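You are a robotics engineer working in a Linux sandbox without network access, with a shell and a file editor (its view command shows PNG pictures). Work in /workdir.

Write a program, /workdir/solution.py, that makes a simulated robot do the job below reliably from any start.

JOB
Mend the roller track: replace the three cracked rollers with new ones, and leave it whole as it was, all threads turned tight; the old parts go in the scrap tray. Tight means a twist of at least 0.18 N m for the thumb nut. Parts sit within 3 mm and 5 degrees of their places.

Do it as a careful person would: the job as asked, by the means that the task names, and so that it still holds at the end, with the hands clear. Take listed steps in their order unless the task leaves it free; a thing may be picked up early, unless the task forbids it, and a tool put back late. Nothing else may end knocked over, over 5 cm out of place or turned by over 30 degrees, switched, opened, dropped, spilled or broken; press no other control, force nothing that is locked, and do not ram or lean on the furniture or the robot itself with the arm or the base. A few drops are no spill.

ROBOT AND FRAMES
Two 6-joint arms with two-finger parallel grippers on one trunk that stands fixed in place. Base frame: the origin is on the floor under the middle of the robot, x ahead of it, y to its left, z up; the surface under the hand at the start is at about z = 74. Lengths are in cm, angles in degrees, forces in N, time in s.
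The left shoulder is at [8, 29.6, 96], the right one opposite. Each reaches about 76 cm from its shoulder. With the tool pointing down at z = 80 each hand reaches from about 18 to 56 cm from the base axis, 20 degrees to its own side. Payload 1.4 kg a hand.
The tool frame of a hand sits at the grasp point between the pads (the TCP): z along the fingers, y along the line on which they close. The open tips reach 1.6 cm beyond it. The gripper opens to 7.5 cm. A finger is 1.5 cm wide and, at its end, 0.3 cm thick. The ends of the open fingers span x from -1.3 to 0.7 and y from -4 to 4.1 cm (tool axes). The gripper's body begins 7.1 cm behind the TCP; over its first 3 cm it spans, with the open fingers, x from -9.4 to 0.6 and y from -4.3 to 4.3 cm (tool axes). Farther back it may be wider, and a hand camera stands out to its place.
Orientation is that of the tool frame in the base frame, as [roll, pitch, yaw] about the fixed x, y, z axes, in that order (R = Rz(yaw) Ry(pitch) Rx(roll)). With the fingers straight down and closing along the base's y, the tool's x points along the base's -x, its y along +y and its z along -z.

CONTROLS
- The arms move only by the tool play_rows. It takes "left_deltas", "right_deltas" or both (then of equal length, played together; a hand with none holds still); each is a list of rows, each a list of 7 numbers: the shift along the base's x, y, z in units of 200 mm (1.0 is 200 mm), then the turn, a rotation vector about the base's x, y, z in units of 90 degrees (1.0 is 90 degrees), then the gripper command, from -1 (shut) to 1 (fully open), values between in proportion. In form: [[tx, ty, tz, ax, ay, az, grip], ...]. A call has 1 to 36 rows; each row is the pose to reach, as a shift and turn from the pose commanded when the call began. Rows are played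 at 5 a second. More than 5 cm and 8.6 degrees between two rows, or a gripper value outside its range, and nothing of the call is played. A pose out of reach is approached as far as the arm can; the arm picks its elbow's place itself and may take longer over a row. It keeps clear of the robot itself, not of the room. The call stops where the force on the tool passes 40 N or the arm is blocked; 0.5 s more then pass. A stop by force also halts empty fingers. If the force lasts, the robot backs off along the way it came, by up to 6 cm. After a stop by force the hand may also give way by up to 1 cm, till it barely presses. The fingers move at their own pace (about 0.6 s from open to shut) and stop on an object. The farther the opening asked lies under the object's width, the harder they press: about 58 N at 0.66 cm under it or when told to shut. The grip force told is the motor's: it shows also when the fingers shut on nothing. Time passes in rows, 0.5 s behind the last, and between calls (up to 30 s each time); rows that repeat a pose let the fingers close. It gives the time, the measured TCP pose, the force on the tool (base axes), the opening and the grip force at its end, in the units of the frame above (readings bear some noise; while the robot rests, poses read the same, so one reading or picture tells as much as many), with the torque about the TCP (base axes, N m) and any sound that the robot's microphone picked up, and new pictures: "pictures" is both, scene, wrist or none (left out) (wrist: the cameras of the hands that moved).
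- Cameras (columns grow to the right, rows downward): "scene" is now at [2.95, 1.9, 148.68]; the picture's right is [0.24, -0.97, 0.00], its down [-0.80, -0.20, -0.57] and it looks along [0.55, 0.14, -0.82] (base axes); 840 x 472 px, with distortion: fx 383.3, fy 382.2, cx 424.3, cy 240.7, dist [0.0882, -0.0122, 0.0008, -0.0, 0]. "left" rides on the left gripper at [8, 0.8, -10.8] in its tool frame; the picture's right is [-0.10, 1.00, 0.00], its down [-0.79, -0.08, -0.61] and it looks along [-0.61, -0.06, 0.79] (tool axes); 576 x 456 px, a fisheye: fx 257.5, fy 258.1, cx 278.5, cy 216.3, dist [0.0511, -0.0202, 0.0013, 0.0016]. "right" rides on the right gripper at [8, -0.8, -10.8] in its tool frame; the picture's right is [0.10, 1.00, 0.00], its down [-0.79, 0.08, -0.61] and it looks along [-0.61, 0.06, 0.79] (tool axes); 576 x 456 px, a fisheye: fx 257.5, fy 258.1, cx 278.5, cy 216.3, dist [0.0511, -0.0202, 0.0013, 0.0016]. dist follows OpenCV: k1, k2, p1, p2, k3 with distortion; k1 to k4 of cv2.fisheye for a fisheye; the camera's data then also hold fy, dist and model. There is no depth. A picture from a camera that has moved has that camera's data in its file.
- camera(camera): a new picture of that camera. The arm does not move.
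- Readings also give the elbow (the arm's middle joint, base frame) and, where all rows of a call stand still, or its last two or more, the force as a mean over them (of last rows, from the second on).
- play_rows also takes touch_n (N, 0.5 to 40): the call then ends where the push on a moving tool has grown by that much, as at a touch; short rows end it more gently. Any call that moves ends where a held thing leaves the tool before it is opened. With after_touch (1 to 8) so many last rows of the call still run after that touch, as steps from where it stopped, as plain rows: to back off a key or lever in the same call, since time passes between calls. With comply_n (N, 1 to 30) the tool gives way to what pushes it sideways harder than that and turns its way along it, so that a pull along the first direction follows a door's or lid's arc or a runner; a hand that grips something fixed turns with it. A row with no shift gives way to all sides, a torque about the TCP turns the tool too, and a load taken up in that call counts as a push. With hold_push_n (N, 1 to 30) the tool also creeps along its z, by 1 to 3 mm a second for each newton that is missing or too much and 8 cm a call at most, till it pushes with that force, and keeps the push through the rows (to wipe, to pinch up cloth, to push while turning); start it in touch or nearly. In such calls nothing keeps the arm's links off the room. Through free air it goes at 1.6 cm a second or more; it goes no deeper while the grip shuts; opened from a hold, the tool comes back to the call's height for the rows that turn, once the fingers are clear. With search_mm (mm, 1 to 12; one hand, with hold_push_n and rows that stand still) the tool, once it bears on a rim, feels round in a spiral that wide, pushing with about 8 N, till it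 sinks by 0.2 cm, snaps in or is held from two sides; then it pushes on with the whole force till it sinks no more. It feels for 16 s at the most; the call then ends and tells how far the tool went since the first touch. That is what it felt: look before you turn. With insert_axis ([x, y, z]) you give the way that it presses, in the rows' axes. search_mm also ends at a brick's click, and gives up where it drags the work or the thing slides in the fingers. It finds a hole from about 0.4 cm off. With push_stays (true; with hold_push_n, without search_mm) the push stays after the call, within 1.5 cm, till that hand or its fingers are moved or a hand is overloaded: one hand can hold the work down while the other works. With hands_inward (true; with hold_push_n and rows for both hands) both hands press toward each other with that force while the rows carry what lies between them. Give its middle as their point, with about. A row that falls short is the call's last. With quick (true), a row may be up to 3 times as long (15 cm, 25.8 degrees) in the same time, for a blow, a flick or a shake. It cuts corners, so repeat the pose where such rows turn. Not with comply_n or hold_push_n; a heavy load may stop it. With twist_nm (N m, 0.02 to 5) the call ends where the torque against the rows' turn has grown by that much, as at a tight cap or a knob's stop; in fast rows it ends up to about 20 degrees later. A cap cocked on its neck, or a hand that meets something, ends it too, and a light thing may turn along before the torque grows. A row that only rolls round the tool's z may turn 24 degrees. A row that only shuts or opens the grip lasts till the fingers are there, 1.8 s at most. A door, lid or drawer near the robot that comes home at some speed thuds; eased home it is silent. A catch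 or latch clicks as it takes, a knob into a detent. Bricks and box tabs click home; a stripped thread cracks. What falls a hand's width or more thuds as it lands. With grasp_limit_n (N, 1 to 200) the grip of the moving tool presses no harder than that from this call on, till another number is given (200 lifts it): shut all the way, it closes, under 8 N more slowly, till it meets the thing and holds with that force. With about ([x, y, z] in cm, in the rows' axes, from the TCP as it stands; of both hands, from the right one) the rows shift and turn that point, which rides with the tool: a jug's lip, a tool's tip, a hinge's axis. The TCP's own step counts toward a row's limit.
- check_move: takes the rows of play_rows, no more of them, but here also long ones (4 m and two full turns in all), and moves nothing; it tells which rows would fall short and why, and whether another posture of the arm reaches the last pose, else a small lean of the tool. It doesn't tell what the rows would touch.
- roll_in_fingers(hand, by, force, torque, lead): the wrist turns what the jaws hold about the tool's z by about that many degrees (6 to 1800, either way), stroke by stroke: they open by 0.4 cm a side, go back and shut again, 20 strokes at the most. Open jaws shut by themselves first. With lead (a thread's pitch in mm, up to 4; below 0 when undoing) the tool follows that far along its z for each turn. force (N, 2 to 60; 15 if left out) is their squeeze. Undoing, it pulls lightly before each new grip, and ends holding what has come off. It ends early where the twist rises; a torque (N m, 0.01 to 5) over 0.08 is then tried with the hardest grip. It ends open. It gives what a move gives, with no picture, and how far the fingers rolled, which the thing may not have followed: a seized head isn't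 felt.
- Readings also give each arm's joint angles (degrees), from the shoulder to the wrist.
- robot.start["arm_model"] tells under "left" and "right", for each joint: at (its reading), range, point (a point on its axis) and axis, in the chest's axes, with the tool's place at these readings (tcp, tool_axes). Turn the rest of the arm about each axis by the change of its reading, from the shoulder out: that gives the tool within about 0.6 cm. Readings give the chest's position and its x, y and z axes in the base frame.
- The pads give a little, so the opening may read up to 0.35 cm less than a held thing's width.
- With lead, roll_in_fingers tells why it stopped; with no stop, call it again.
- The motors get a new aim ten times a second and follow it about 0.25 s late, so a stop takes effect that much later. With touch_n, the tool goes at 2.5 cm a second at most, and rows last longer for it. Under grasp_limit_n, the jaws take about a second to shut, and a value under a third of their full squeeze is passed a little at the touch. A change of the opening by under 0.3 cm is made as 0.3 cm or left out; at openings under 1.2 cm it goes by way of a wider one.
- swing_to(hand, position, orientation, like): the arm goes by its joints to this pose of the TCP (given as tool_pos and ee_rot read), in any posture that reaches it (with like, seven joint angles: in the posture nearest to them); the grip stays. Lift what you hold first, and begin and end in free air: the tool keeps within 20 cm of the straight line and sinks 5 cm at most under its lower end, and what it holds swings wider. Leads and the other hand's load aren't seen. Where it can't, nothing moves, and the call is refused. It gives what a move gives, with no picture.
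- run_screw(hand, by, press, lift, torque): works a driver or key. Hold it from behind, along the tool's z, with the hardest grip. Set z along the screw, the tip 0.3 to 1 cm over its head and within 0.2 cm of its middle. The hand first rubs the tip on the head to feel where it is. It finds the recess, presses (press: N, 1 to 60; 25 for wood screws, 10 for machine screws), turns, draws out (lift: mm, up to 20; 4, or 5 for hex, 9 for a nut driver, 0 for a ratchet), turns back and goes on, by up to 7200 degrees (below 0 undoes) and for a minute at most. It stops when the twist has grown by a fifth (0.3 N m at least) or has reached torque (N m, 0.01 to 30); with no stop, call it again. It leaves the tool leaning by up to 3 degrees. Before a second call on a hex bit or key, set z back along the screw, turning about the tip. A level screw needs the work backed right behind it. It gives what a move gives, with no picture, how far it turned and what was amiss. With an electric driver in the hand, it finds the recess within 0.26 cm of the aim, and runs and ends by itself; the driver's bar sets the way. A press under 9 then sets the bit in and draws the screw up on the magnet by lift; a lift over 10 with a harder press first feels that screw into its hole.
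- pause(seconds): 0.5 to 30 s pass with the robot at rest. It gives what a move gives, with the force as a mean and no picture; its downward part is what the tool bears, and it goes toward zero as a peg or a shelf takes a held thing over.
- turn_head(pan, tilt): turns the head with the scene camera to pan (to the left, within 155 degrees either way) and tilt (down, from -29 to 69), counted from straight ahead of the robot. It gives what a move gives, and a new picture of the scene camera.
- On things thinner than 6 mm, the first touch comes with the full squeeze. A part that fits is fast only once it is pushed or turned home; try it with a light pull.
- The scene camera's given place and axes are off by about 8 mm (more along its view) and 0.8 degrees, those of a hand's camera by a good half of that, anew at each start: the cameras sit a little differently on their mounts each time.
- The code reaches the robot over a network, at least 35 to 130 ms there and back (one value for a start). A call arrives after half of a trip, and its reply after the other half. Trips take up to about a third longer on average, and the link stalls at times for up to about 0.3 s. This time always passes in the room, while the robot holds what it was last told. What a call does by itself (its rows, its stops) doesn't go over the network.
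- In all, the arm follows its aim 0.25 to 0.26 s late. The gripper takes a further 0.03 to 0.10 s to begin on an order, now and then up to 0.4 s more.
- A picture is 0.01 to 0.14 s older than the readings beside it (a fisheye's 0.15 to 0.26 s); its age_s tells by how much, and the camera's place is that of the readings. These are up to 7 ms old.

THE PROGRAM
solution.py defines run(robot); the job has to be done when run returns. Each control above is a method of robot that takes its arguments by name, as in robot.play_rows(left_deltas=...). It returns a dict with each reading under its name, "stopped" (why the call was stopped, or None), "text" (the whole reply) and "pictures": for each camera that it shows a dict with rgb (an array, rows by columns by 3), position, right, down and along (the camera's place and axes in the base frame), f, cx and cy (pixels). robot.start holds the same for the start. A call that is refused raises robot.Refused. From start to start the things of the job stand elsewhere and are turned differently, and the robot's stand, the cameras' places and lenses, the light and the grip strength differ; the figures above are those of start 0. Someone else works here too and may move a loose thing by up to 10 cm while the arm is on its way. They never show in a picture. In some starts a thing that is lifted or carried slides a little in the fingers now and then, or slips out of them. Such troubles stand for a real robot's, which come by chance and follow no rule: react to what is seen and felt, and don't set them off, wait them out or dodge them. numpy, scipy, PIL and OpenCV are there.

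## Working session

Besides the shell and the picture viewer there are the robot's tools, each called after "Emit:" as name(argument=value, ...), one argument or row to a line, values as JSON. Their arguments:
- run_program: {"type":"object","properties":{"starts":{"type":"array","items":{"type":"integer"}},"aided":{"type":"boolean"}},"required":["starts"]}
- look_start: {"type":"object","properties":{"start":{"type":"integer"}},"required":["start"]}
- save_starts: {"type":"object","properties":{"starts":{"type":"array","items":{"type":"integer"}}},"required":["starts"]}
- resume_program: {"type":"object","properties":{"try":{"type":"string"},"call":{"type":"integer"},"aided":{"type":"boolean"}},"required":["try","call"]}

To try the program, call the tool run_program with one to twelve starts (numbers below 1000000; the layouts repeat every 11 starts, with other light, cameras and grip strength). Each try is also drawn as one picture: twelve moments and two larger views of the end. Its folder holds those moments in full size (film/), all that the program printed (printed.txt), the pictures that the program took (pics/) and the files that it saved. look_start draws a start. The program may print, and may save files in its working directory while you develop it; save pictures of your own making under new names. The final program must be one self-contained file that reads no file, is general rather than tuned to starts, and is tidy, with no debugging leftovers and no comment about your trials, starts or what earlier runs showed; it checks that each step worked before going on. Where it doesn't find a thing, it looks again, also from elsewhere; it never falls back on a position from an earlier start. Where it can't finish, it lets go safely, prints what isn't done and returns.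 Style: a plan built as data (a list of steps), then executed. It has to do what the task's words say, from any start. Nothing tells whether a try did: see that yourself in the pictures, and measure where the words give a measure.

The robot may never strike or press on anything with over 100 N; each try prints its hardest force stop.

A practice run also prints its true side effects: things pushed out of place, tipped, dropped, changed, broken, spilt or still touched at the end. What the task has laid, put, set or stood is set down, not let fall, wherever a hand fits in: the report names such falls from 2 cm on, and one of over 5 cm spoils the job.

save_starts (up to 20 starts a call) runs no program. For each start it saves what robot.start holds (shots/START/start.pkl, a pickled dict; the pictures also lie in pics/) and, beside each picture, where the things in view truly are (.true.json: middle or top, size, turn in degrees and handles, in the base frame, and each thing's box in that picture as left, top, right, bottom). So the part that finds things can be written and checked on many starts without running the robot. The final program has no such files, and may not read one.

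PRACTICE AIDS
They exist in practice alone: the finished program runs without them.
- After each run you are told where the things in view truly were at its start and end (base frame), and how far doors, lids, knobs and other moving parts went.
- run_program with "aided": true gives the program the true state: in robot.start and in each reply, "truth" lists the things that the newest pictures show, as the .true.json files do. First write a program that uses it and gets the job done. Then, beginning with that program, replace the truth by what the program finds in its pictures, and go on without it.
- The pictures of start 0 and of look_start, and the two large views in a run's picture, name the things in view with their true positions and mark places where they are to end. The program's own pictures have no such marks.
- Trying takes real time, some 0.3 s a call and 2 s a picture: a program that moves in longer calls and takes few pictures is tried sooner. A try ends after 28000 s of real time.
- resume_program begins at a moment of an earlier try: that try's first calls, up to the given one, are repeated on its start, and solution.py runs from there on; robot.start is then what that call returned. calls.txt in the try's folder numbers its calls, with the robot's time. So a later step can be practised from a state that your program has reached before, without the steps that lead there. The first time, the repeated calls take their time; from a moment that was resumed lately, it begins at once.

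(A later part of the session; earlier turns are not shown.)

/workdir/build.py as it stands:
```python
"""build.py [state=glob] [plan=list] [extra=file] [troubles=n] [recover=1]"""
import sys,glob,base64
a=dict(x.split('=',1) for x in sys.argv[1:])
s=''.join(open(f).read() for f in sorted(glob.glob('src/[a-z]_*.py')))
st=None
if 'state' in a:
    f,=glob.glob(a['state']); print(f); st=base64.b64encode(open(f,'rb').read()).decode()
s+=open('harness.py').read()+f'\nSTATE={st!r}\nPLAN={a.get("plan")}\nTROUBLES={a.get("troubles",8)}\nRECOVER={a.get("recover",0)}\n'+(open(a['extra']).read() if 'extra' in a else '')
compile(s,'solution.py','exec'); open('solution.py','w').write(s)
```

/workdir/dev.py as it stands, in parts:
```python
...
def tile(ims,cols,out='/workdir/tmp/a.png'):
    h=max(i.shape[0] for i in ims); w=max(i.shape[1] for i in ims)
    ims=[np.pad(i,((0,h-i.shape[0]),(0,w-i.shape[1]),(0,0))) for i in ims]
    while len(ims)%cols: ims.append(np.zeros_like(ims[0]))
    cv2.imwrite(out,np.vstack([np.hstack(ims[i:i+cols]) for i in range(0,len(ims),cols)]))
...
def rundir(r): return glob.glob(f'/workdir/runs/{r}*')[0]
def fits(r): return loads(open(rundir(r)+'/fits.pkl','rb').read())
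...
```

Emit:
resume_program(
  try="038_start108",
  call=111,
  aided=true,
)

```text
start 108: the program ran to its end; ended at 425 s after 72 calls; force stops 0; side effects: none; picture: runs/040_start108/film.png
truly, at the start (base frame, cm): track frame middle [53.4, 18.4, 77.6], turned -83.0 degrees; blue roller middle [52.0, 55.5, 76.4], turned -84.0 degrees; blue roller middle [52.4, 26.1, 78.0], turned -83.0 degrees; blue roller middle [52.5, 50.4, 76.4], turned -84.0 degrees; blue roller middle [53.7, 15.8, 78.0], turned -83.0 degrees; blue roller middle [54.4, 10.6, 78.0], turned -83.0 degrees; blue roller middle [53.1, 45.2, 76.4], turned -84.0 degrees; guide bar middle [44.8, 17.3, 79.4], turned -83.0 degrees; guide bar middle [62.0, 19.5, 79.4], turned -83.0 degrees; thumb nut middle [44.8, 17.3, 80.9], turned -83.0 degrees; thumb nut middle [62.0, 19.5, 80.9], turned -83.0 degrees; cracked roller middle [51.7, 31.3, 78.0], turned -83.0 degrees; cracked roller middle [53.1, 21.0, 78.0], turned -83.0 degrees; cracked roller middle [55.1, 5.5, 78.0], turned -83.0 degrees; scrap top [52.8, -8.3, 74.4], turned -90.0 degrees; scrap tray middle [52.8, -8.3, 76.0], turned -90.0 degrees
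truly, at the end (base frame, cm): track frame middle [53.4, 18.4, 77.6], turned -83.0 degrees; blue roller middle [52.0, 55.5, 76.4], turned -84.0 degrees; blue roller middle [52.4, 26.2, 78.0], turned -83.0 degrees; blue roller middle [52.5, 50.4, 76.4], turned -84.0 degrees; blue roller middle [53.7, 15.9, 78.0], turned -83.0 degrees; blue roller middle [54.4, 10.7, 78.0], turned -83.0 degrees; blue roller middle [53.1, 45.2, 76.4], turned -84.0 degrees; guide bar middle [44.8, 17.3, 79.4], turned -83.0 degrees; guide bar middle [62.0, 19.5, 79.4], turned -83.0 degrees; thumb nut middle [31.7, 15.6, 74.7], turned -130.0 degrees; thumb nut middle [62.0, 19.5, 80.9], turned -83.0 degrees; cracked roller middle [51.7, 31.4, 78.0], turned -83.0 degrees; cracked roller middle [53.1, 21.0, 78.0], turned -83.0 degrees; cracked roller middle [55.1, 5.6, 78.0], turned -83.0 degrees; scrap top [52.8, -8.3, 74.4], turned -90.0 degrees; glasses case middle [37.8, -37.0, 75.8], turned -3.0 degrees
Traceback (most recent call last):
  File "solution.py", line 1738, in run
    _run(P); note("END")
    ~~~~^^^
  File "solution.py", line 1661, in run
    getattr(job, method)(*arguments)
    ~~~~~~~~~~~~~~~~~~~~^^^^^^^^^^^^
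  File "solution.py", line 1774, in stop
    def stop(self): raise SystemError
                    ^^^^^^^^^^^^^^^^^
SystemError

pics 27 real 170s
```

```bash
cd /workdir && cp old/final_038.py solution.py; ./lg 040_start108 220 | head -40; cat > tmp/v.py <<'E'
exec(open('/workdir/dev.py').read())
r='040_start108'; F,_=fits(r)
cs=sorted({f['call'] for f in F if f['cam']=='left'}); ims=[]
pics=sorted(glob.glob(rundir(r)+'/pics/*left.png'))
for p in pics[-24:]:
    im=cv2.imread(p); im=(255*np.clip(im/max(90,np.percentile(im,99.5)),0,1)**.6).astype(np.uint8)[110:290,190:400]
    im=cv2.resize(im,None,fx=1.4,fy=1.4,interpolation=cv2.INTER_CUBIC); cv2.putText(im,os.path.basename(p)[:3],(4,16),0,.55,(0,255,255),1); ims.append(im)
tile(ims,6)
E
python tmp/v.py
```

```text
[105 291s] STEP adopt
[110 300s] track in scene (0.9605060162235408, 695)
[110 300s] truth [([37.0, 12.3, 74.7], 158.0, 180)]
[110 300s] STEP once
[112 307s] spot thumb nut [(0.93, 0.87, 68, ([ 36.89, 12.39, 74.75, -0. , -180. , 0. ]), (3.5))] 3
[112 307s] crowding 0
[121 325s] take thumb nut [ 0.05 0.07 -0.04 0.01 0.19 0.02]
[130 342s] lowered thumb nut [-0.08 -0.04 0.2 -0.32 0.14 -0.11] [-0.6 0.1 2.1]
[135 355s] spot thumb nut [(0.82, 0.81, 62, ([ 35.54, 16.2 , 75.4 , 62.72, 73.24, -62.72]), (0.6))] 7
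[135 355s] crowding 0
[148 377s] take thumb nut [ 0.01 0. -0.04 0.04 0.01 0.03]
[156 393s] lowered thumb nut [-0.42 0.3 -0.12 0.8 0.72 -0.09] [-0.1 0. 2.4]
[160 402s] spot thumb nut [(0.96, 0.93, 73, ([32.21, 16.16, 74.75, 0. , -0. , 7.07]), (1.2))] 4
[160 402s] truth [([32.4, 16.0, 74.7], -130.0, 0)]
[160 402s] crowding 0
[166 411s] take thumb nut [ 0.09 0.05 0.01 -0.04 -0.12 -0.16]
[174 422s] lowered thumb nut [-0.11 -0.01 -0.03 -0.16 0.27 -0.1 ] [-1.2 -0.2 1.3]
[177 425s] PUT ASIDE
[177 425s] truth [([31.7, 15.6, 74.7], -130.0, 0)]
[177 425s] STEP stop
[177 425s] Traceback (most recent call last):
 File "solution.py", line 1738, in run
 _run(P); note("END")
 ~~~~^^^
 File "solution.py", line 1661, in run
 getattr(job, method)(*arguments)
 ~~~~~~~~~~~~~~~~~~~~^^^^^^^^^^^^
 File "solution.py", line 1774, in stop
 def stop(self): raise SystemError
 ^^^^^^^^^^^^^^^^^
SystemError
```

View /workdir/tmp/a.png

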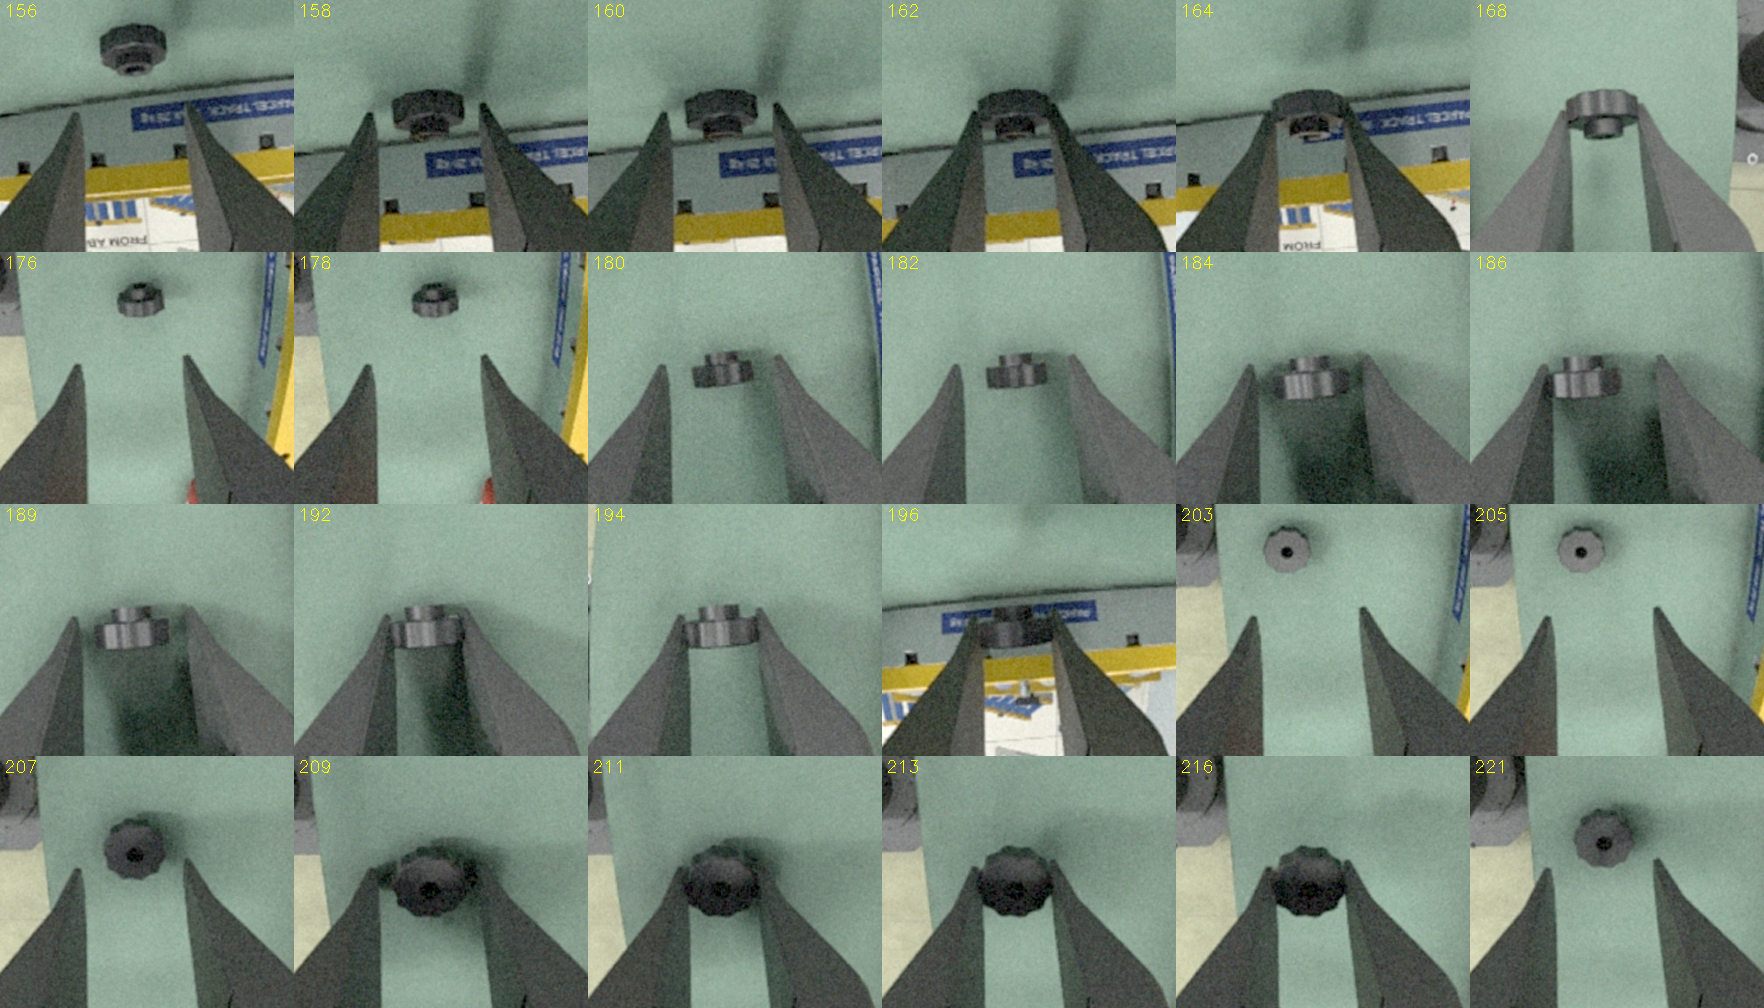

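```bash
cd /workdir && for s in 101 102 111 112; do echo "== $s"; cat runs/038_start$s/printed.txt; wc -l < runs/038_start$s/calls.txt; python - <<E
L=[l.split() for l in open('/workdir/runs/038_start$s/calls.txt')]
L=[l for l in L if l[0].isdigit()]
t=[float(l[1]) for l in L]
print(' '.join(('c' if l[-1]=='camera' else f'{b-a:.0f}') for l,a,b in zip(L[1:],t,t[1:]))[-420:])
E
done; ./lg 037 200 | grep -E "twists|tight after" | cut -c1-130 | head -40
```

```text
== 101
The track is mended.
535
 4 c 4 c 6 c 1 c 3 c 3 c 3 c 3 c 1 c 1 c 4 c 3 c 3 c 7 3 c 3 c 3 c 7 3 c 3 c 3 c 3 c 3 c 1 1 2 c 3 c 1 c 3 c 3 c 1 c 1 c 8 2 c 3 c 3 c 8 5 1 1 1 6 c 2 1 1 3 c 3 c 3 1 1 1 1 1 1 1 1 1 1 1 1 1 1 1 1 1 4 c 1 2 1 3 c 3 c 1 1 1 1 1 1 1 1 1 1 1 1 1 1 1 1 1 4 c 1 5 1 6 1 4 1 6 c 3 c 3 1 4 1 6 1 4 1 6 2 4 1 6 1 4 1 6 c 3 c 1 4 1 6 1 4 1 6 1 4 1 6 1 4 1 6 c 1 4 1 6 1 8 1 6 1 8 1 6 1 5 1 4 c 1 1 1 1 1 1 1 1 1 1 1 4 c 4 c 3 c 6
== 102
The track is mended.
470
 3 c 3 c 1 c 4 c 4 c 3 3 1 1 8 1 c 1 c 3 c 3 c 3 c 2 c 1 c 8 c 3 c 3 c 3 2 c 3 c 3 c 3 c 1 1 2 c 4 c 4 c 6 c 1 c 3 c 3 c 1 c 1 c 4 c 3 c 3 c 7 3 c 3 c 3 c 1 1 2 c 3 c 1 c 3 c 3 c 1 c 1 c 8 2 c 3 c 8 5 1 1 1 6 c 1 6 1 6 1 4 1 6 1 4 1 6 1 4 1 6 c 1 6 1 6 1 4 1 6 1 4 1 6 1 4 1 6 c 1 4 2 6 1 4 1 6 1 4 1 6 1 4 2 6 c 1 8 1 5 c 3 c 1 1 1 1 1 1 1 1 1 1 1 1 1 1 1 1 1 4 c 1 8 1 6 1 5 1 4 c 3 c 1 1 1 1 1 1 1 1 1 1 5 c 4 c 3 c 5
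== 111
The track is mended.
573
 3 c 4 c 1 c 3 c 3 c 1 c 1 c 8 2 c 3 c 8 5 1 1 1 6 c 3 c 1 4 1 6 1 4 1 6 1 4 1 6 1 4 1 6 c 2 5 1 5 c 1 1 1 1 1 1 1 1 1 1 1 1 1 1 1 1 1 4 c 1 4 2 6 1 4 1 6 1 4 1 6 c 3 c 3 1 4 1 5 c 1 1 1 1 1 1 1 1 1 1 1 1 1 1 1 1 1 4 c 3 c 1 5 1 6 1 4 1 6 2 4 1 6 c 3 c 3 1 1 1 3 c 3 c 1 1 1 1 1 1 1 1 1 1 1 1 1 1 1 1 1 4 c 1 1 1 3 c 3 c 1 1 1 1 1 1 1 1 1 1 1 1 1 1 1 1 1 4 c 3 c 1 8 1 6 1 8 1 6 c 1 4 1 4 c 3 c 2 1 1 1 1 1 5 c 4 c 3 c 5
== 112
The track is mended.
481
 1 c 3 c 3 c 3 c 3 c 1 c 4 c 4 c 3 3 1 1 8 1 c 3 c 3 c 3 c 3 c 3 c 1 c 1 c 8 c 3 c 3 c 3 3 3 c 3 c 3 c 3 c 1 1 3 c 4 c 4 c 6 c 1 c 3 c 3 c 1 c 1 c 4 c 3 c 3 c 3 7 3 c 3 c 3 c 2 1 3 c 4 c 1 c 4 c 3 c 3 c 1 c 1 c 8 2 c 3 c 3 c 8 5 1 1 1 6 c 1 6 1 6 1 4 1 6 1 4 1 6 1 4 1 6 c 1 4 1 6 1 4 1 6 1 4 1 6 1 4 1 6 c 3 c 3 1 4 1 6 1 4 1 6 1 4 1 6 2 4 1 6 c 1 8 1 6 1 8 1 6 1 4 1 3 c 3 c 3 1 1 1 1 1 1 1 1 1 1 1 1 1 1 4 c 4 c 3 c 6
[471 974s] twists [0.3 0.22 0.32 0.36 0.41]
[471 974s] tight after 15 0.02
[481 976s] twists [0.17 0.27 0.32 0.35 0.32 0.37 0.24 0.27 0.19 0.11 0.22 0.38 0.44]
[481 976s] tight after 15 0.02
[471 960s] twists [0.15 0.33 0.27 0.32 0.42 0.43]
[471 960s] tight after 15 0.02
[432 823s] twists [-0.02 0.05 0.02 -0.03 0. -0.02 0.04 0.01 -0.04 -0.01 0. 0.01 0.01 -0.01 -0.02]
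[491 956s] twists [0.04 0.03 0.04 0.02 0.04 0. 0.06 0.05 0.03 0.04 0.08 0.04 0.05 0.04 0.01]
[515 995s] twists [-0.01 0.01 0.02 0.03 0.02 0. 0.04 0.02 0.03 0.06 0.03 0.01 0.01 0.04 -0.02]
[555 1097s] twists [0.17 0.17 0.31 0.29 0.34 0.49]
[555 1097s] tight after 16 0.02
[414 818s] twists [0. 0.05 0.04 0.01 0.06 0.03 0.04 0.06 0.04 0.04 0.01 0.03 0.02 0.01 0.03]
[440 852s] twists [ 0.05 0.06 0.02 0.03 0. 0.02 0.02 0.02 0.01 0.03 0.01 0.02 -0.01 0.03 0.01]
[498 1012s] twists [0.17 0.19 0.28 0.37 0.36 0.4 0.5 ]
[498 1012s] tight after 16 0.02
[503 1036s] twists [0.18 0.21 0.27 0.2 0.21 0.26 0.26 0.34 0.34 0.41 0.43]
[503 1036s] tight after 15 0.02
[463 975s] twists [0.19 0.24 0.28 0.41 0.31 0.45 0.34]
[463 975s] tight after 15 0.02
[484 994s] twists [0.26 0.18 0.21 0.27 0.35 0.2 0.36 0.33 0.54]
[484 994s] tight after 15 0.02
[461 962s] twists [0.18 0.19 0.27 0.34 0.34 0.44]
[461 962s] tight after 15 0.02
[455 954s] twists [0.16 0.33 0.27 0.3 0.38 0.47]
[455 954s] tight after 15 0.02
[451 858s] twists [0.04 0.08 0.03 0.04 0.05 0.06 0.02 0.05 0.06 0.04 0.04 0.03 0.02 0.07 0.09]
[513 1016s] twists [0.2 0.25 0.39 0.35 0.35 0.43]
[513 1016s] tight after 15 0.02
[397 783s] twists [0.05 0.02 0.06 0.04 0. 0.05 0.03 0.04 0.06 0.05 0.02 0.01 0.04 0.02 0. ]
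[470 995s] twists [0.29 0.21 0.27 0.42 0.41]
[470 995s] tight after 15 0.02
```

```bash
cd /workdir && rm -rf old/src_041 && cp -r src old/src_041 && python build.py
```

```text
(no output)
```

Emit:
run_program(
  starts=[201,202,203,204,205,206,207,208,209,210,211,212],
)

```text
start 201: the program ran to its end; ended at 761 s after 380 calls; force stops 0; side effects: none; picture: runs/041_start201/film.png
truly, at the start (base frame, cm): track frame middle [53.1, 19.4, 77.6], turned -84.0 degrees; blue roller middle [53.9, 53.0, 76.4], turned -95.0 degrees; blue roller middle [52.4, 27.2, 78.0], turned -84.0 degrees; blue roller middle [53.4, 47.8, 76.4], turned -95.0 degrees; blue roller middle [53.4, 16.8, 78.0], turned -84.0 degrees; blue roller middle [53.9, 11.6, 78.0], turned -84.0 degrees; blue roller middle [52.9, 42.7, 76.4], turned -95.0 degrees; guide bar middle [44.5, 18.5, 79.4], turned -84.0 degrees; guide bar middle [61.8, 20.2, 79.4], turned -84.0 degrees; thumb nut middle [44.5, 18.5, 80.9], turned -84.0 degrees; thumb nut middle [61.8, 20.2, 80.9], turned -84.0 degrees; cracked roller middle [51.9, 32.3, 78.0], turned -84.0 degrees; cracked roller middle [52.9, 22.0, 78.0], turned -84.0 degrees; cracked roller middle [54.4, 6.5, 78.0], turned -84.0 degrees; scrap top [52.8, -8.3, 74.4], turned -90.0 degrees; scrap tray middle [52.8, -8.3, 76.0], turned -90.0 degrees
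truly, at the end (base frame, cm): track frame middle [53.1, 19.4, 77.6], turned -84.0 degrees; blue roller middle [37.7, 50.3, 75.6], turned -84.0 degrees; blue roller middle [52.2, 27.2, 78.0], turned -84.0 degrees; blue roller middle [34.0, 40.3, 75.6], turned -84.0 degrees; blue roller middle [53.4, 16.9, 78.0], turned -84.0 degrees; blue roller middle [53.9, 11.7, 78.0], turned -84.0 degrees; blue roller middle [37.4, 44.8, 75.6], turned -84.0 degrees; guide bar middle [39.6, 17.8, 74.8], turned -84.0 degrees; guide bar middle [61.8, 20.2, 79.4], turned -84.0 degrees; thumb nut middle [34.8, 17.6, 74.7], turned -114.0 degrees; thumb nut middle [61.8, 20.2, 80.9], turned -84.0 degrees; cracked roller middle [51.9, 32.4, 78.0], turned -84.0 degrees; cracked roller middle [52.9, 22.1, 78.0], turned -84.0 degrees; cracked roller middle [54.4, 6.5, 78.0], turned -84.0 degrees; scrap top [52.8, -8.3, 74.4], turned -90.0 degrees; glasses case middle [37.8, -37.0, 75.8], turned -3.0 degrees
Could not take off the near guide bar: the guide bar has slipped out
Could not fit a sound roller as number 2: the hand meets something
Could not fit a sound roller as number 2: the hand meets something
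Could not fit a sound roller as number 2: the hand meets something
Could not fit a sound roller as number 2: the hand meets something
Could not fit a sound roller as number 2: the hand meets something
Could not fit a sound roller as number 2: the hand meets something
Not done: fit a sound roller as number 2; fit a sound roller as number 5; scrap cracked roller 1; fit a sound roller as number 1; scrap cracked roller 3; fit a sound roller as number 3; scrap cracked roller 6; fit a sound roller as number 6; check the rollers; put the guide bar back; start the thumb nut; tighten the thumb nut; check the rollers once more; look the track over and clear the hand
pics 134 real 1356s

start 202: the program ran to its end; ended at 1092 s after 564 calls; force stops 0; side effects: none; picture: runs/041_start202/film.png
truly, at the start (base frame, cm): track frame middle [53.7, 13.9, 77.6], turned -84.0 degrees; blue roller middle [41.2, 48.3, 76.4], turned -59.0 degrees; blue roller middle [53.0, 21.7, 78.0], turned -84.0 degrees; blue roller middle [43.8, 43.8, 76.4], turned -59.0 degrees; blue roller middle [54.0, 11.4, 78.0], turned -84.0 degrees; blue roller middle [54.5, 6.2, 78.0], turned -84.0 degrees; blue roller middle [46.5, 39.4, 76.4], turned -59.0 degrees; guide bar middle [45.1, 13.1, 79.4], turned -84.0 degrees; guide bar middle [62.4, 14.8, 79.4], turned -84.0 degrees; thumb nut middle [45.1, 13.1, 80.9], turned -84.0 degrees; thumb nut middle [62.4, 14.8, 80.9], turned -84.0 degrees; cracked roller middle [52.5, 26.9, 78.0], turned -84.0 degrees; cracked roller middle [53.5, 16.5, 78.0], turned -84.0 degrees; cracked roller middle [55.0, 1.0, 78.0], turned -84.0 degrees; scrap top [52.8, -13.3, 74.4], turned -90.0 degrees; roller rest middle [43.9, 43.8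, 74.6], turned -59.0 degrees
truly, at the end (base frame, cm): track frame middle [53.7, 13.9, 77.6], turned -84.0 degrees; blue roller middle [55.1, 1.0, 78.0], turned -85.0 degrees; blue roller middle [53.0, 21.6, 78.0], turned -84.0 degrees; blue roller middle [53.4, 16.5, 78.0], turned -85.0 degrees; blue roller middle [54.0, 11.3, 78.0], turned -84.0 degrees; blue roller middle [54.5, 6.1, 78.0], turned -84.0 degrees; blue roller middle [52.5, 27.0, 78.0], turned -84.0 degrees; guide bar middle [45.1, 13.1, 79.4], turned -84.0 degrees; guide bar middle [62.4, 14.8, 79.4], turned -84.0 degrees; thumb nut middle [45.1, 13.1, 80.9], turned 22.0 degrees; thumb nut middle [62.4, 14.8, 80.9], turned -84.0 degrees; cracked roller middle [52.4, -18.3, 76.0], turned -91.0 degrees; cracked roller middle [52.9, -9.5, 76.0], turned -98.0 degrees; cracked roller middle [52.7, -13.4, 76.0], turned -92.0 degrees; scrap top [53.0, -13.1, 74.4], turned -91.0 degrees; glasses case middle [37.8, -42.0, 75.8], turned -3.0 degrees
The track is mended.
pics 163 real 2244s

start 203: the program ran to its end; ended at 1042 s after 512 calls; force stops 0; side effects: none; picture: runs/041_start203/film.png
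truly, at the start (base frame, cm): track frame middle [54.6, 13.3, 77.6], turned -86.0 degrees; blue roller middle [53.8, 48.0, 76.4], turned -100.0 degrees; blue roller middle [54.0, 21.1, 78.0], turned -86.0 degrees; blue roller middle [52.9, 42.9, 76.4], turned -100.0 degrees; blue roller middle [54.8, 10.7, 78.0], turned -86.0 degrees; blue roller middle [55.2, 5.5, 78.0], turned -86.0 degrees; blue roller middle [52.1, 37.8, 76.4], turned -100.0 degrees; guide bar middle [45.9, 12.7, 79.4], turned -86.0 degrees; guide bar middle [63.3, 13.9, 79.4], turned -86.0 degrees; thumb nut middle [45.9, 12.7, 80.9], turned -86.0 degrees; thumb nut middle [63.3, 13.9, 80.9], turned -86.0 degrees; cracked roller middle [53.6, 26.3, 78.0], turned -86.0 degrees; cracked roller middle [54.4, 15.9, 78.0], turned -86.0 degrees; cracked roller middle [55.5, 0.4, 78.0], turned -86.0 degrees; scrap top [52.8, -13.3, 74.4], turned -90.0 degrees; roller rest middle [52.9, 42.8, 74.6], turned -100.0 degrees
truly, at the end (base frame, cm): track frame middle [54.6, 13.3, 77.6], turned -86.0 degrees; blue roller middle [55.5, 0.4, 78.0], turned -86.0 degrees; blue roller middle [54.0, 21.2, 78.0], turned -86.0 degrees; blue roller middle [54.3, 16.0, 78.0], turned -86.0 degrees; blue roller middle [54.8, 10.8, 78.0], turned -86.0 degrees; blue roller middle [55.1, 5.6, 78.0], turned -86.0 degrees; blue roller middle [53.7, 26.4, 78.0], turned -86.0 degrees; guide bar middle [45.9, 12.6, 79.4], turned -86.0 degrees; guide bar middle [63.3, 13.9, 79.4], turned -86.0 degrees; thumb nut middle [45.9, 12.7, 80.9], turned 14.0 degrees; thumb nut middle [63.3, 13.9, 80.9], turned -86.0 degrees; cracked roller middle [52.6, -17.2, 76.0], turned -87.0 degrees; cracked roller middle [52.7, -8.7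, 76.0], turned -98.0 degrees; cracked roller middle [52.8, -13.1, 76.0], turned -91.0 degrees; scrap top [52.9, -12.8, 74.4], turned -91.0 degrees; glasses case middle [37.8, -42.0, 75.8], turned -3.0 degrees
Could not put the guide bar back: stopped in row 1 (left hand): the held thing left the tool
The track is mended.
pics 166 real 2084s

start 204: the program ran to its end; ended at 1016 s after 479 calls; force stops 0; side effects: none; picture: runs/041_start204/film.png
truly, at the start (base frame, cm): track frame middle [54.3, 14.0, 77.6], turned -86.0 degrees; blue roller middle [40.2, 46.5, 76.4], turned -83.0 degrees; blue roller middle [53.7, 21.8, 78.0], turned -86.0 degrees; blue roller middle [40.8, 41.3, 76.4], turned -83.0 degrees; blue roller middle [54.5, 11.4, 78.0], turned -86.0 degrees; blue roller middle [54.8, 6.2, 78.0], turned -86.0 degrees; blue roller middle [41.5, 36.1, 76.4], turned -83.0 degrees; guide bar middle [45.6, 13.4, 79.4], turned -86.0 degrees; guide bar middle [63.0, 14.6, 79.4], turned -86.0 degrees; thumb nut middle [45.6, 13.4, 80.9], turned -86.0 degrees; thumb nut middle [63.0, 14.6, 80.9], turned -86.0 degrees; cracked roller middle [53.4, 27.0, 78.0], turned -86.0 degrees; cracked roller middle [54.1, 16.6, 78.0], turned -86.0 degrees; cracked roller middle [55.2, 1.1, 78.0], turned -86.0 degrees; scrap top [52.8, -13.3, 74.4], turned -90.0 degrees; roller rest middle [40.8, 41.2, 74.6], turned -83.0 degrees
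truly, at the end (base frame, cm): track frame middle [54.3, 14.0, 77.6], turned -86.0 degrees; blue roller middle [55.1, 1.1, 78.0], turned -86.0 degrees; blue roller middle [53.7, 21.9, 78.0], turned -86.0 degrees; blue roller middle [54.0, 16.7, 78.0], turned -86.0 degrees; blue roller middle [54.4, 11.5, 78.0], turned -86.0 degrees; blue roller middle [54.8, 6.3, 78.0], turned -86.0 degrees; blue roller middle [53.3, 27.1, 78.0], turned -86.0 degrees; guide bar middle [45.6, 13.4, 79.4], turned -86.0 degrees; guide bar middle [62.9, 14.6, 79.4], turned -86.0 degrees; thumb nut middle [45.6, 13.4, 80.9], turned 6.0 degrees; thumb nut middle [62.9, 14.6, 80.9], turned -86.0 degrees; cracked roller middle [53.1, -17.2, 76.0], turned -88.0 degrees; cracked roller middle [53.1, -8.7, 76.0], turned -96.0 degrees; cracked roller middle [53.2, -12.5, 76.0], turned -91.0 degrees; scrap top [52.9, -12.9, 74.4], turned -91.0 degrees; glasses case middle [37.8, -42.0, 75.8], turned -3.0 degrees
The track is mended.
pics 154 real 2052s

start 205: the program ran to its end; ended at 1140 s after 545 calls; force stops 0; side effects: none; picture: runs/041_start205/film.png
truly, at the start (base frame, cm): track frame middle [54.8, 12.6, 77.6], turned -85.0 degrees; blue roller middle [41.7, 47.7, 76.4], turned -78.0 degrees; blue roller middle [54.1, 20.4, 78.0], turned -85.0 degrees; blue roller middle [42.8, 42.6, 76.4], turned -78.0 degrees; blue roller middle [55.0, 10.0, 78.0], turned -85.0 degrees; blue roller middle [55.5, 4.8, 78.0], turned -85.0 degrees; blue roller middle [43.9, 37.6, 76.4], turned -78.0 degrees; guide bar middle [46.1, 11.8, 79.4], turned -85.0 degrees; guide bar middle [63.5, 13.4, 79.4], turned -85.0 degrees; thumb nut middle [46.1, 11.8, 80.9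], turned -85.0 degrees; thumb nut middle [63.5, 13.4, 80.9], turned -85.0 degrees; cracked roller middle [53.6, 25.6, 78.0], turned -85.0 degrees; cracked roller middle [54.6, 15.2, 78.0], turned -85.0 degrees; cracked roller middle [56.0, -0.3, 78.0], turned -85.0 degrees; scrap top [52.8, -13.3, 74.4], turned -90.0 degrees; roller rest middle [42.8, 42.6, 74.6], turned -78.0 degrees
truly, at the end (base frame, cm): track frame middle [54.8, 12.6, 77.6], turned -85.0 degrees; blue roller middle [54.7, 15.3, 78.0], turned -85.0 degrees; blue roller middle [54.1, 20.5, 78.0], turned -85.0 degrees; blue roller middle [55.9, -0.3, 78.0], turned -85.0 degrees; blue roller middle [55.0, 10.1, 78.0], turned -85.0 degrees; blue roller middle [55.5, 4.9, 78.0], turned -85.0 degrees; blue roller middle [53.7, 25.6, 78.0], turned -85.0 degrees; guide bar middle [46.2, 11.7, 79.4], turned -85.0 degrees; guide bar middle [63.5, 13.4, 79.4], turned -85.0 degrees; thumb nut middle [46.1, 11.8, 80.9], turned 13.0 degrees; thumb nut middle [63.5, 13.4, 80.9], turned -85.0 degrees; cracked roller middle [55.1, -18.5, 76.0], turned -90.0 degrees; cracked roller middle [55.0, -10.1, 76.0], turned -98.0 degrees; cracked roller middle [54.5, -14.2, 76.0], turned -90.0 degrees; scrap top [53.1, -13.5, 74.4], turned -90.0 degrees; glasses case middle [37.8, -42.0, 75.8], turned -3.0 degrees
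Could not put the guide bar back: the guide bar does not go down
The track is mended.
pics 182 real 2347s

start 206: the program ran to its end; ended at 1048 s after 506 calls; force stops 0; side effects: none; picture: runs/041_start206/film.png
truly, at the start (base frame, cm): track frame middle [54.6, 13.6, 77.6], turned -89.0 degrees; blue roller middle [46.8, 49.1, 76.4], turned -62.0 degrees; blue roller middle [54.4, 21.4, 78.0], turned -89.0 degrees; blue roller middle [49.3, 44.5, 76.4], turned -62.0 degrees; blue roller middle [54.6, 11.0, 78.0], turned -89.0 degrees; blue roller middle [54.7, 5.8, 78.0], turned -89.0 degrees; blue roller middle [51.7, 39.9, 76.4], turned -62.0 degrees; guide bar middle [45.9, 13.4, 79.4], turned -89.0 degrees; guide bar middle [63.3, 13.8, 79.4], turned -89.0 degrees; thumb nut middle [45.9, 13.4, 80.9], turned -89.0 degrees; thumb nut middle [63.3, 13.8, 80.9], turned -89.0 degrees; cracked roller middle [54.3, 26.6, 78.0], turned -89.0 degrees; cracked roller middle [54.5, 16.2, 78.0], turned -89.0 degrees; cracked roller middle [54.8, 0.6, 78.0], turned -89.0 degrees; scrap top [52.8, -13.3, 74.4], turned -90.0 degrees; scrap tray middle [52.8, -13.3, 76.0], turned -90.0 degrees
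truly, at the end (base frame, cm): track frame middle [54.5, 13.6, 77.6], turned -89.0 degrees; blue roller middle [54.9, 0.7, 78.0], turned -89.0 degrees; blue roller middle [54.4, 21.5, 78.0], turned -89.0 degrees; blue roller middle [54.3, 16.2, 78.0], turned -89.0 degrees; blue roller middle [54.6, 11.1, 78.0], turned -89.0 degrees; blue roller middle [54.7, 5.9, 78.0], turned -89.0 degrees; blue roller middle [54.2, 26.6, 78.0], turned -89.0 degrees; guide bar middle [45.9, 13.4, 79.4], turned -89.0 degrees; guide bar middle [63.2, 13.8, 79.4], turned -89.0 degrees; thumb nut middle [45.8, 13.4, 80.9], turned 12.0 degrees; thumb nut middle [63.2, 13.8, 80.9], turned -89.0 degrees; cracked roller middle [52.7, -17.9, 76.0], turned -89.0 degrees; cracked roller middle [52.8, -9.4, 76.0], turned -95.0 degrees; cracked roller middle [52.7, -13.0, 76.0], turned -91.0 degrees; scrap top [52.9, -13.1, 74.4], turned -91.0 degrees; glasses case middle [37.8, -42.0, 75.8], turned -3.0 degrees
The track is mended.
pics 163 real 2221s

start 207: the program ran to its end; ended at 1209 s after 640 calls; force stops 0; side effects: none; picture: runs/041_start207/film.png
truly, at the start (base frame, cm): track frame middle [53.4, 18.4, 77.6], turned -83.0 degrees; blue roller middle [52.0, 55.6, 76.4], turned -84.0 degrees; blue roller middle [52.4, 26.1, 78.0], turned -83.0 degrees; blue roller middle [52.5, 50.4, 76.4], turned -84.0 degrees; blue roller middle [53.7, 15.8, 78.0], turned -83.0 degrees; blue roller middle [54.4, 10.7, 78.0], turned -83.0 degrees; blue roller middle [53.1, 45.2, 76.4], turned -84.0 degrees; guide bar middle [44.8, 17.3, 79.4], turned -83.0 degrees; guide bar middle [62.0, 19.5, 79.4], turned -83.0 degrees; thumb nut middle [44.8, 17.3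, 80.9], turned -83.0 degrees; thumb nut middle [62.0, 19.5, 80.9], turned -83.0 degrees; cracked roller middle [51.7, 31.3, 78.0], turned -83.0 degrees; cracked roller middle [53.1, 21.0, 78.0], turned -83.0 degrees; cracked roller middle [55.1, 5.5, 78.0], turned -83.0 degrees; scrap top [52.8, -8.3, 74.4], turned -90.0 degrees; scrap tray middle [52.8, -8.3, 76.0], turned -90.0 degrees
truly, at the end (base frame, cm): track frame middle [53.4, 18.4, 77.6], turned -83.0 degrees; blue roller middle [54.9, 5.6, 78.0], turned -83.0 degrees; blue roller middle [52.4, 26.2, 78.0], turned -83.0 degrees; blue roller middle [53.0, 21.1, 78.0], turned -83.0 degrees; blue roller middle [53.7, 15.9, 78.0], turned -83.0 degrees; blue roller middle [54.4, 10.8, 78.0], turned -83.0 degrees; blue roller middle [51.7, 31.4, 78.0], turned -83.0 degrees; guide bar middle [44.8, 17.2, 79.4], turned -83.0 degrees; guide bar middle [62.0, 19.5, 79.4], turned -83.0 degrees; thumb nut middle [44.8, 17.3, 80.9], turned 14.0 degrees; thumb nut middle [62.0, 19.5, 80.9], turned -83.0 degrees; cracked roller middle [52.4, -12.0, 76.0], turned -85.0 degrees; cracked roller middle [52.5, -3.8, 76.0], turned -97.0 degrees; cracked roller middle [52.3, -8.0, 76.0], turned -91.0 degrees; scrap top [52.7, -8.1, 74.4], turned -91.0 degrees; glasses case middle [37.8, -37.0, 75.8], turned -3.0 degrees
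Could not put the guide bar back: the guide bar does not go down
The track is mended.
pics 185 real 2586s

start 208: the program ran to its end; ended at 984 s after 475 calls; force stops 0; side effects: none; picture: runs/041_start208/film.png
truly, at the start (base frame, cm): track frame middle [53.9, 13.4, 77.6], turned -81.0 degrees; blue roller middle [46.5, 48.8, 76.4], turned -95.0 degrees; blue roller middle [52.7, 21.1, 78.0], turned -81.0 degrees; blue roller middle [46.0, 43.6, 76.4], turned -95.0 degrees; blue roller middle [54.3, 10.9, 78.0], turned -81.0 degrees; blue roller middle [55.1, 5.7, 78.0], turned -81.0 degrees; blue roller middle [45.6, 38.5, 76.4], turned -95.0 degrees; guide bar middle [45.3, 12.1, 79.4], turned -81.0 degrees; guide bar middle [62.5, 14.8, 79.4], turned -81.0 degrees; thumb nut middle [45.3, 12.1, 80.9], turned -81.0 degrees; thumb nut middle [62.5, 14.8, 80.9], turned -81.0 degrees; cracked roller middle [51.9, 26.3, 78.0], turned -81.0 degrees; cracked roller middle [53.5, 16.0, 78.0], turned -81.0 degrees; cracked roller middle [55.9, 0.6, 78.0], turned -81.0 degrees; scrap top [52.8, -13.3, 74.4], turned -90.0 degrees; roller rest middle [46.0, 43.6, 74.6], turned -95.0 degrees
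truly, at the end (base frame, cm): track frame middle [53.9, 13.5, 77.6], turned -81.0 degrees; blue roller middle [53.6, 16.1, 78.0], turned -81.0 degrees; blue roller middle [52.7, 21.2, 78.0], turned -81.0 degrees; blue roller middle [52.0, 26.4, 78.0], turned -81.0 degrees; blue roller middle [54.3, 11.0, 78.0], turned -81.0 degrees; blue roller middle [55.1, 5.8, 78.0], turned -81.0 degrees; blue roller middle [55.9, 0.7, 78.0], turned -81.0 degrees; guide bar middle [45.3, 12.0, 79.4], turned -81.0 degrees; guide bar middle [62.5, 14.8, 79.4], turned -81.0 degrees; thumb nut middle [45.3, 12.1, 80.9], turned 16.0 degrees; thumb nut middle [62.5, 14.8, 80.9], turned -81.0 degrees; cracked roller middle [52.6, -17.9, 76.0], turned -91.0 degrees; cracked roller middle [52.7, -9.0, 76.0], turned -95.0 degrees; cracked roller middle [52.9, -13.4, 76.0], turned -91.0 degrees; scrap top [52.9, -12.9, 74.4], turned -91.0 degrees; glasses case middle [37.8, -42.0, 75.8], turned -3.0 degrees
The track is mended.
pics 153 real 2046s

start 209: the program ran to its end; ended at 1043 s after 525 calls; force stops 0; side effects: none; picture: runs/041_start209/film.png
truly, at the start (base frame, cm): track frame middle [54.2, 12.7, 77.6], turned -84.0 degrees; blue roller middle [41.6, 46.4, 76.4], turned -66.0 degrees; blue roller middle [53.5, 20.5, 78.0], turned -84.0 degrees; blue roller middle [43.8, 41.7, 76.4], turned -66.0 degrees; blue roller middle [54.5, 10.1, 78.0], turned -84.0 degrees; blue roller middle [55.0, 5.0, 78.0], turned -84.0 degrees; blue roller middle [45.9, 37.0, 76.4], turned -66.0 degrees; guide bar middle [45.6, 11.9, 79.4], turned -84.0 degrees; guide bar middle [62.9, 13.6, 79.4], turned -84.0 degrees; thumb nut middle [45.6, 11.9,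 80.9], turned -84.0 degrees; thumb nut middle [62.9, 13.6, 80.9], turned -84.0 degrees; cracked roller middle [53.0, 25.7, 78.0], turned -84.0 degrees; cracked roller middle [54.0, 15.3, 78.0], turned -84.0 degrees; cracked roller middle [55.5, -0.2, 78.0], turned -84.0 degrees; scrap top [52.8, -13.3, 74.4], turned -90.0 degrees; scrap tray middle [52.8, -13.3, 76.0], turned -90.0 degrees
truly, at the end (base frame, cm): track frame middle [54.3, 12.7, 77.6], turned -84.0 degrees; blue roller middle [54.1, 15.3, 78.0], turned -84.0 degrees; blue roller middle [53.5, 20.4, 78.0], turned -84.0 degrees; blue roller middle [55.5, -0.2, 78.0], turned -85.0 degrees; blue roller middle [54.5, 10.0, 78.0], turned -84.0 degrees; blue roller middle [55.0, 4.9, 78.0], turned -84.0 degrees; blue roller middle [53.0, 25.7, 78.0], turned -84.0 degrees; guide bar middle [45.7, 11.8, 79.4], turned -84.0 degrees; guide bar middle [62.9, 13.6, 79.4], turned -84.0 degrees; thumb nut middle [45.6, 11.9, 80.9], turned 17.0 degrees; thumb nut middle [62.9, 13.6, 80.9], turned -84.0 degrees; cracked roller middle [54.7, -18.0, 76.0], turned -85.0 degrees; cracked roller middle [53.3, -9.9, 76.0], turned -96.0 degrees; cracked roller middle [53.2, -14.1, 76.0], turned -90.0 degrees; scrap top [52.9, -13.6, 74.4], turned -90.0 degrees; glasses case middle [37.8, -42.0, 75.8], turned -3.0 degrees
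The track is mended.
pics 168 real 2145s

start 210: the program ran to its end; ended at 957 s after 466 calls; force stops 0; side effects: none; picture: runs/041_start210/film.png
truly, at the start (base frame, cm): track frame middle [55.4, 19.2, 77.6], turned -86.0 degrees; blue roller middle [49.3, 51.7, 76.4], turned -95.0 degrees; blue roller middle [54.9, 27.0, 78.0], turned -86.0 degrees; blue roller middle [48.9, 46.5, 76.4], turned -95.0 degrees; blue roller middle [55.6, 16.6, 78.0], turned -86.0 degrees; blue roller middle [56.0, 11.5, 78.0], turned -86.0 degrees; blue roller middle [48.4, 41.4, 76.4], turned -95.0 degrees; guide bar middle [46.8, 18.6, 79.4], turned -86.0 degrees; guide bar middle [64.1, 19.8, 79.4], turned -86.0 degrees; thumb nut middle [46.8, 18.6, 80.9], turned -86.0 degrees; thumb nut middle [64.1, 19.8, 80.9], turned -86.0 degrees; cracked roller middle [54.5, 32.2, 78.0], turned -86.0 degrees; cracked roller middle [55.3, 21.8, 78.0], turned -86.0 degrees; cracked roller middle [56.4, 6.3, 78.0], turned -86.0 degrees; scrap top [57.8, -8.3, 74.4], turned -90.0 degrees; roller rest middle [48.9, 46.5, 74.6], turned -95.0 degrees
truly, at the end (base frame, cm): track frame middle [55.4, 19.2, 77.6], turned -86.0 degrees; blue roller middle [56.4, 6.3, 78.0], turned -86.0 degrees; blue roller middle [54.9, 27.1, 78.0], turned -86.0 degrees; blue roller middle [55.1, 21.9, 78.0], turned -86.0 degrees; blue roller middle [55.6, 16.7, 78.0], turned -86.0 degrees; blue roller middle [56.0, 11.5, 78.0], turned -86.0 degrees; blue roller middle [54.6, 32.3, 78.0], turned -86.0 degrees; guide bar middle [46.8, 18.5, 79.4], turned -86.0 degrees; guide bar middle [64.1, 19.8, 79.4], turned -86.0 degrees; thumb nut middle [46.8, 18.6, 80.9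], turned 11.0 degrees; thumb nut middle [64.1, 19.8, 80.9], turned -86.0 degrees; cracked roller middle [57.4, -12.4, 76.0], turned -87.0 degrees; cracked roller middle [57.4, -3.6, 76.0], turned -98.0 degrees; cracked roller middle [57.5, -7.5, 76.0], turned -92.0 degrees; scrap top [57.7, -7.9, 74.4], turned -91.0 degrees; glasses case middle [42.8, -37.0, 75.8], turned -3.0 degrees
The track is mended.
pics 149 real 2046s

start 211: the program ran to its end; ended at 1058 s after 532 calls; force stops 0; side effects: none; picture: runs/041_start211/film.png
truly, at the start (base frame, cm): track frame middle [53.8, 13.7, 77.6], turned -80.0 degrees; blue roller middle [56.9, 49.8, 76.4], turned -120.0 degrees; blue roller middle [52.4, 21.4, 78.0], turned -80.0 degrees; blue roller middle [54.3, 45.3, 76.4], turned -120.0 degrees; blue roller middle [54.2, 11.1, 78.0], turned -80.0 degrees; blue roller middle [55.2, 6.0, 78.0], turned -80.0 degrees; blue roller middle [51.7, 40.8, 76.4], turned -120.0 degrees; guide bar middle [45.2, 12.1, 79.4], turned -80.0 degrees; guide bar middle [62.3, 15.2, 79.4], turned -80.0 degrees; thumb nut middle [45.2, 12.1, 80.9], turned -80.0 degrees; thumb nut middle [62.3, 15.2, 80.9], turned -80.0 degrees; cracked roller middle [51.4, 26.5, 78.0], turned -80.0 degrees; cracked roller middle [53.3, 16.2, 78.0], turned -80.0 degrees; cracked roller middle [56.1, 0.9, 78.0], turned -80.0 degrees; scrap top [52.8, -13.3, 74.4], turned -90.0 degrees; scrap tray middle [52.8, -13.3, 76.0], turned -90.0 degrees
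truly, at the end (base frame, cm): track frame middle [53.7, 13.7, 77.6], turned -80.0 degrees; blue roller middle [56.0, 1.0, 78.0], turned -80.0 degrees; blue roller middle [52.3, 21.4, 78.0], turned -80.0 degrees; blue roller middle [53.2, 16.3, 78.0], turned -80.0 degrees; blue roller middle [54.2, 11.2, 78.0], turned -80.0 degrees; blue roller middle [55.1, 6.1, 78.0], turned -80.0 degrees; blue roller middle [51.5, 26.5, 78.0], turned -80.0 degrees; guide bar middle [45.2, 12.1, 79.4], turned -80.0 degrees; guide bar middle [62.3, 15.2, 79.4], turned -80.0 degrees; thumb nut middle [45.2, 12.1, 80.9], turned 29.0 degrees; thumb nut middle [62.3, 15.2, 80.9], turned -80.0 degrees; cracked roller middle [52.3, -17.4, 76.0], turned -87.0 degrees; cracked roller middle [53.0, -9.1, 76.0], turned -96.0 degrees; cracked roller middle [52.8, -13.8, 76.0], turned -91.0 degrees; scrap top [53.0, -13.0, 74.4], turned -91.0 degrees; glasses case middle [37.8, -42.0, 75.8], turned -3.0 degrees
The track is mended.
pics 164 real 2116s

start 212: the program ran to its end; ended at 1025 s after 509 calls; force stops 0; side effects: none; picture: runs/041_start212/film.png
truly, at the start (base frame, cm): track frame middle [53.1, 19.4, 77.6], turned -84.0 degrees; blue roller middle [53.9, 53.0, 76.4], turned -95.0 degrees; blue roller middle [52.4, 27.1, 78.0], turned -84.0 degrees; blue roller middle [53.4, 47.8, 76.4], turned -95.0 degrees; blue roller middle [53.4, 16.8, 78.0], turned -84.0 degrees; blue roller middle [53.9, 11.6, 78.0], turned -84.0 degrees; blue roller middle [52.9, 42.6, 76.4], turned -95.0 degrees; guide bar middle [44.5, 18.5, 79.4], turned -84.0 degrees; guide bar middle [61.8, 20.2, 79.4], turned -84.0 degrees; thumb nut middle [44.5, 18.5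, 80.9], turned -84.0 degrees; thumb nut middle [61.8, 20.2, 80.9], turned -84.0 degrees; cracked roller middle [51.9, 32.3, 78.0], turned -84.0 degrees; cracked roller middle [52.9, 22.0, 78.0], turned -84.0 degrees; cracked roller middle [54.4, 6.4, 78.0], turned -84.0 degrees; scrap top [52.8, -8.3, 74.4], turned -90.0 degrees; scrap tray middle [52.8, -8.3, 76.0], turned -90.0 degrees
truly, at the end (base frame, cm): track frame middle [53.1, 19.4, 77.6], turned -84.0 degrees; blue roller middle [54.5, 6.5, 78.0], turned -84.0 degrees; blue roller middle [52.4, 27.0, 78.0], turned -84.0 degrees; blue roller middle [52.9, 22.0, 78.0], turned -84.0 degrees; blue roller middle [53.4, 16.7, 78.0], turned -84.0 degrees; blue roller middle [53.9, 11.5, 78.0], turned -84.0 degrees; blue roller middle [52.0, 32.4, 78.0], turned -84.0 degrees; guide bar middle [44.5, 18.4, 79.4], turned -84.0 degrees; guide bar middle [61.8, 20.2, 79.4], turned -84.0 degrees; thumb nut middle [44.5, 18.5, 80.9], turned 14.0 degrees; thumb nut middle [61.8, 20.2, 80.9], turned -84.0 degrees; cracked roller middle [53.2, -12.7, 76.0], turned -89.0 degrees; cracked roller middle [52.6, -4.2, 76.0], turned -97.0 degrees; cracked roller middle [52.8, -8.7, 76.0], turned -91.0 degrees; scrap top [52.7, -7.9, 74.4], turned -91.0 degrees; glasses case middle [37.8, -37.0, 75.8], turned -3.0 degrees
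The track is mended.
pics 161 real 2159s
```

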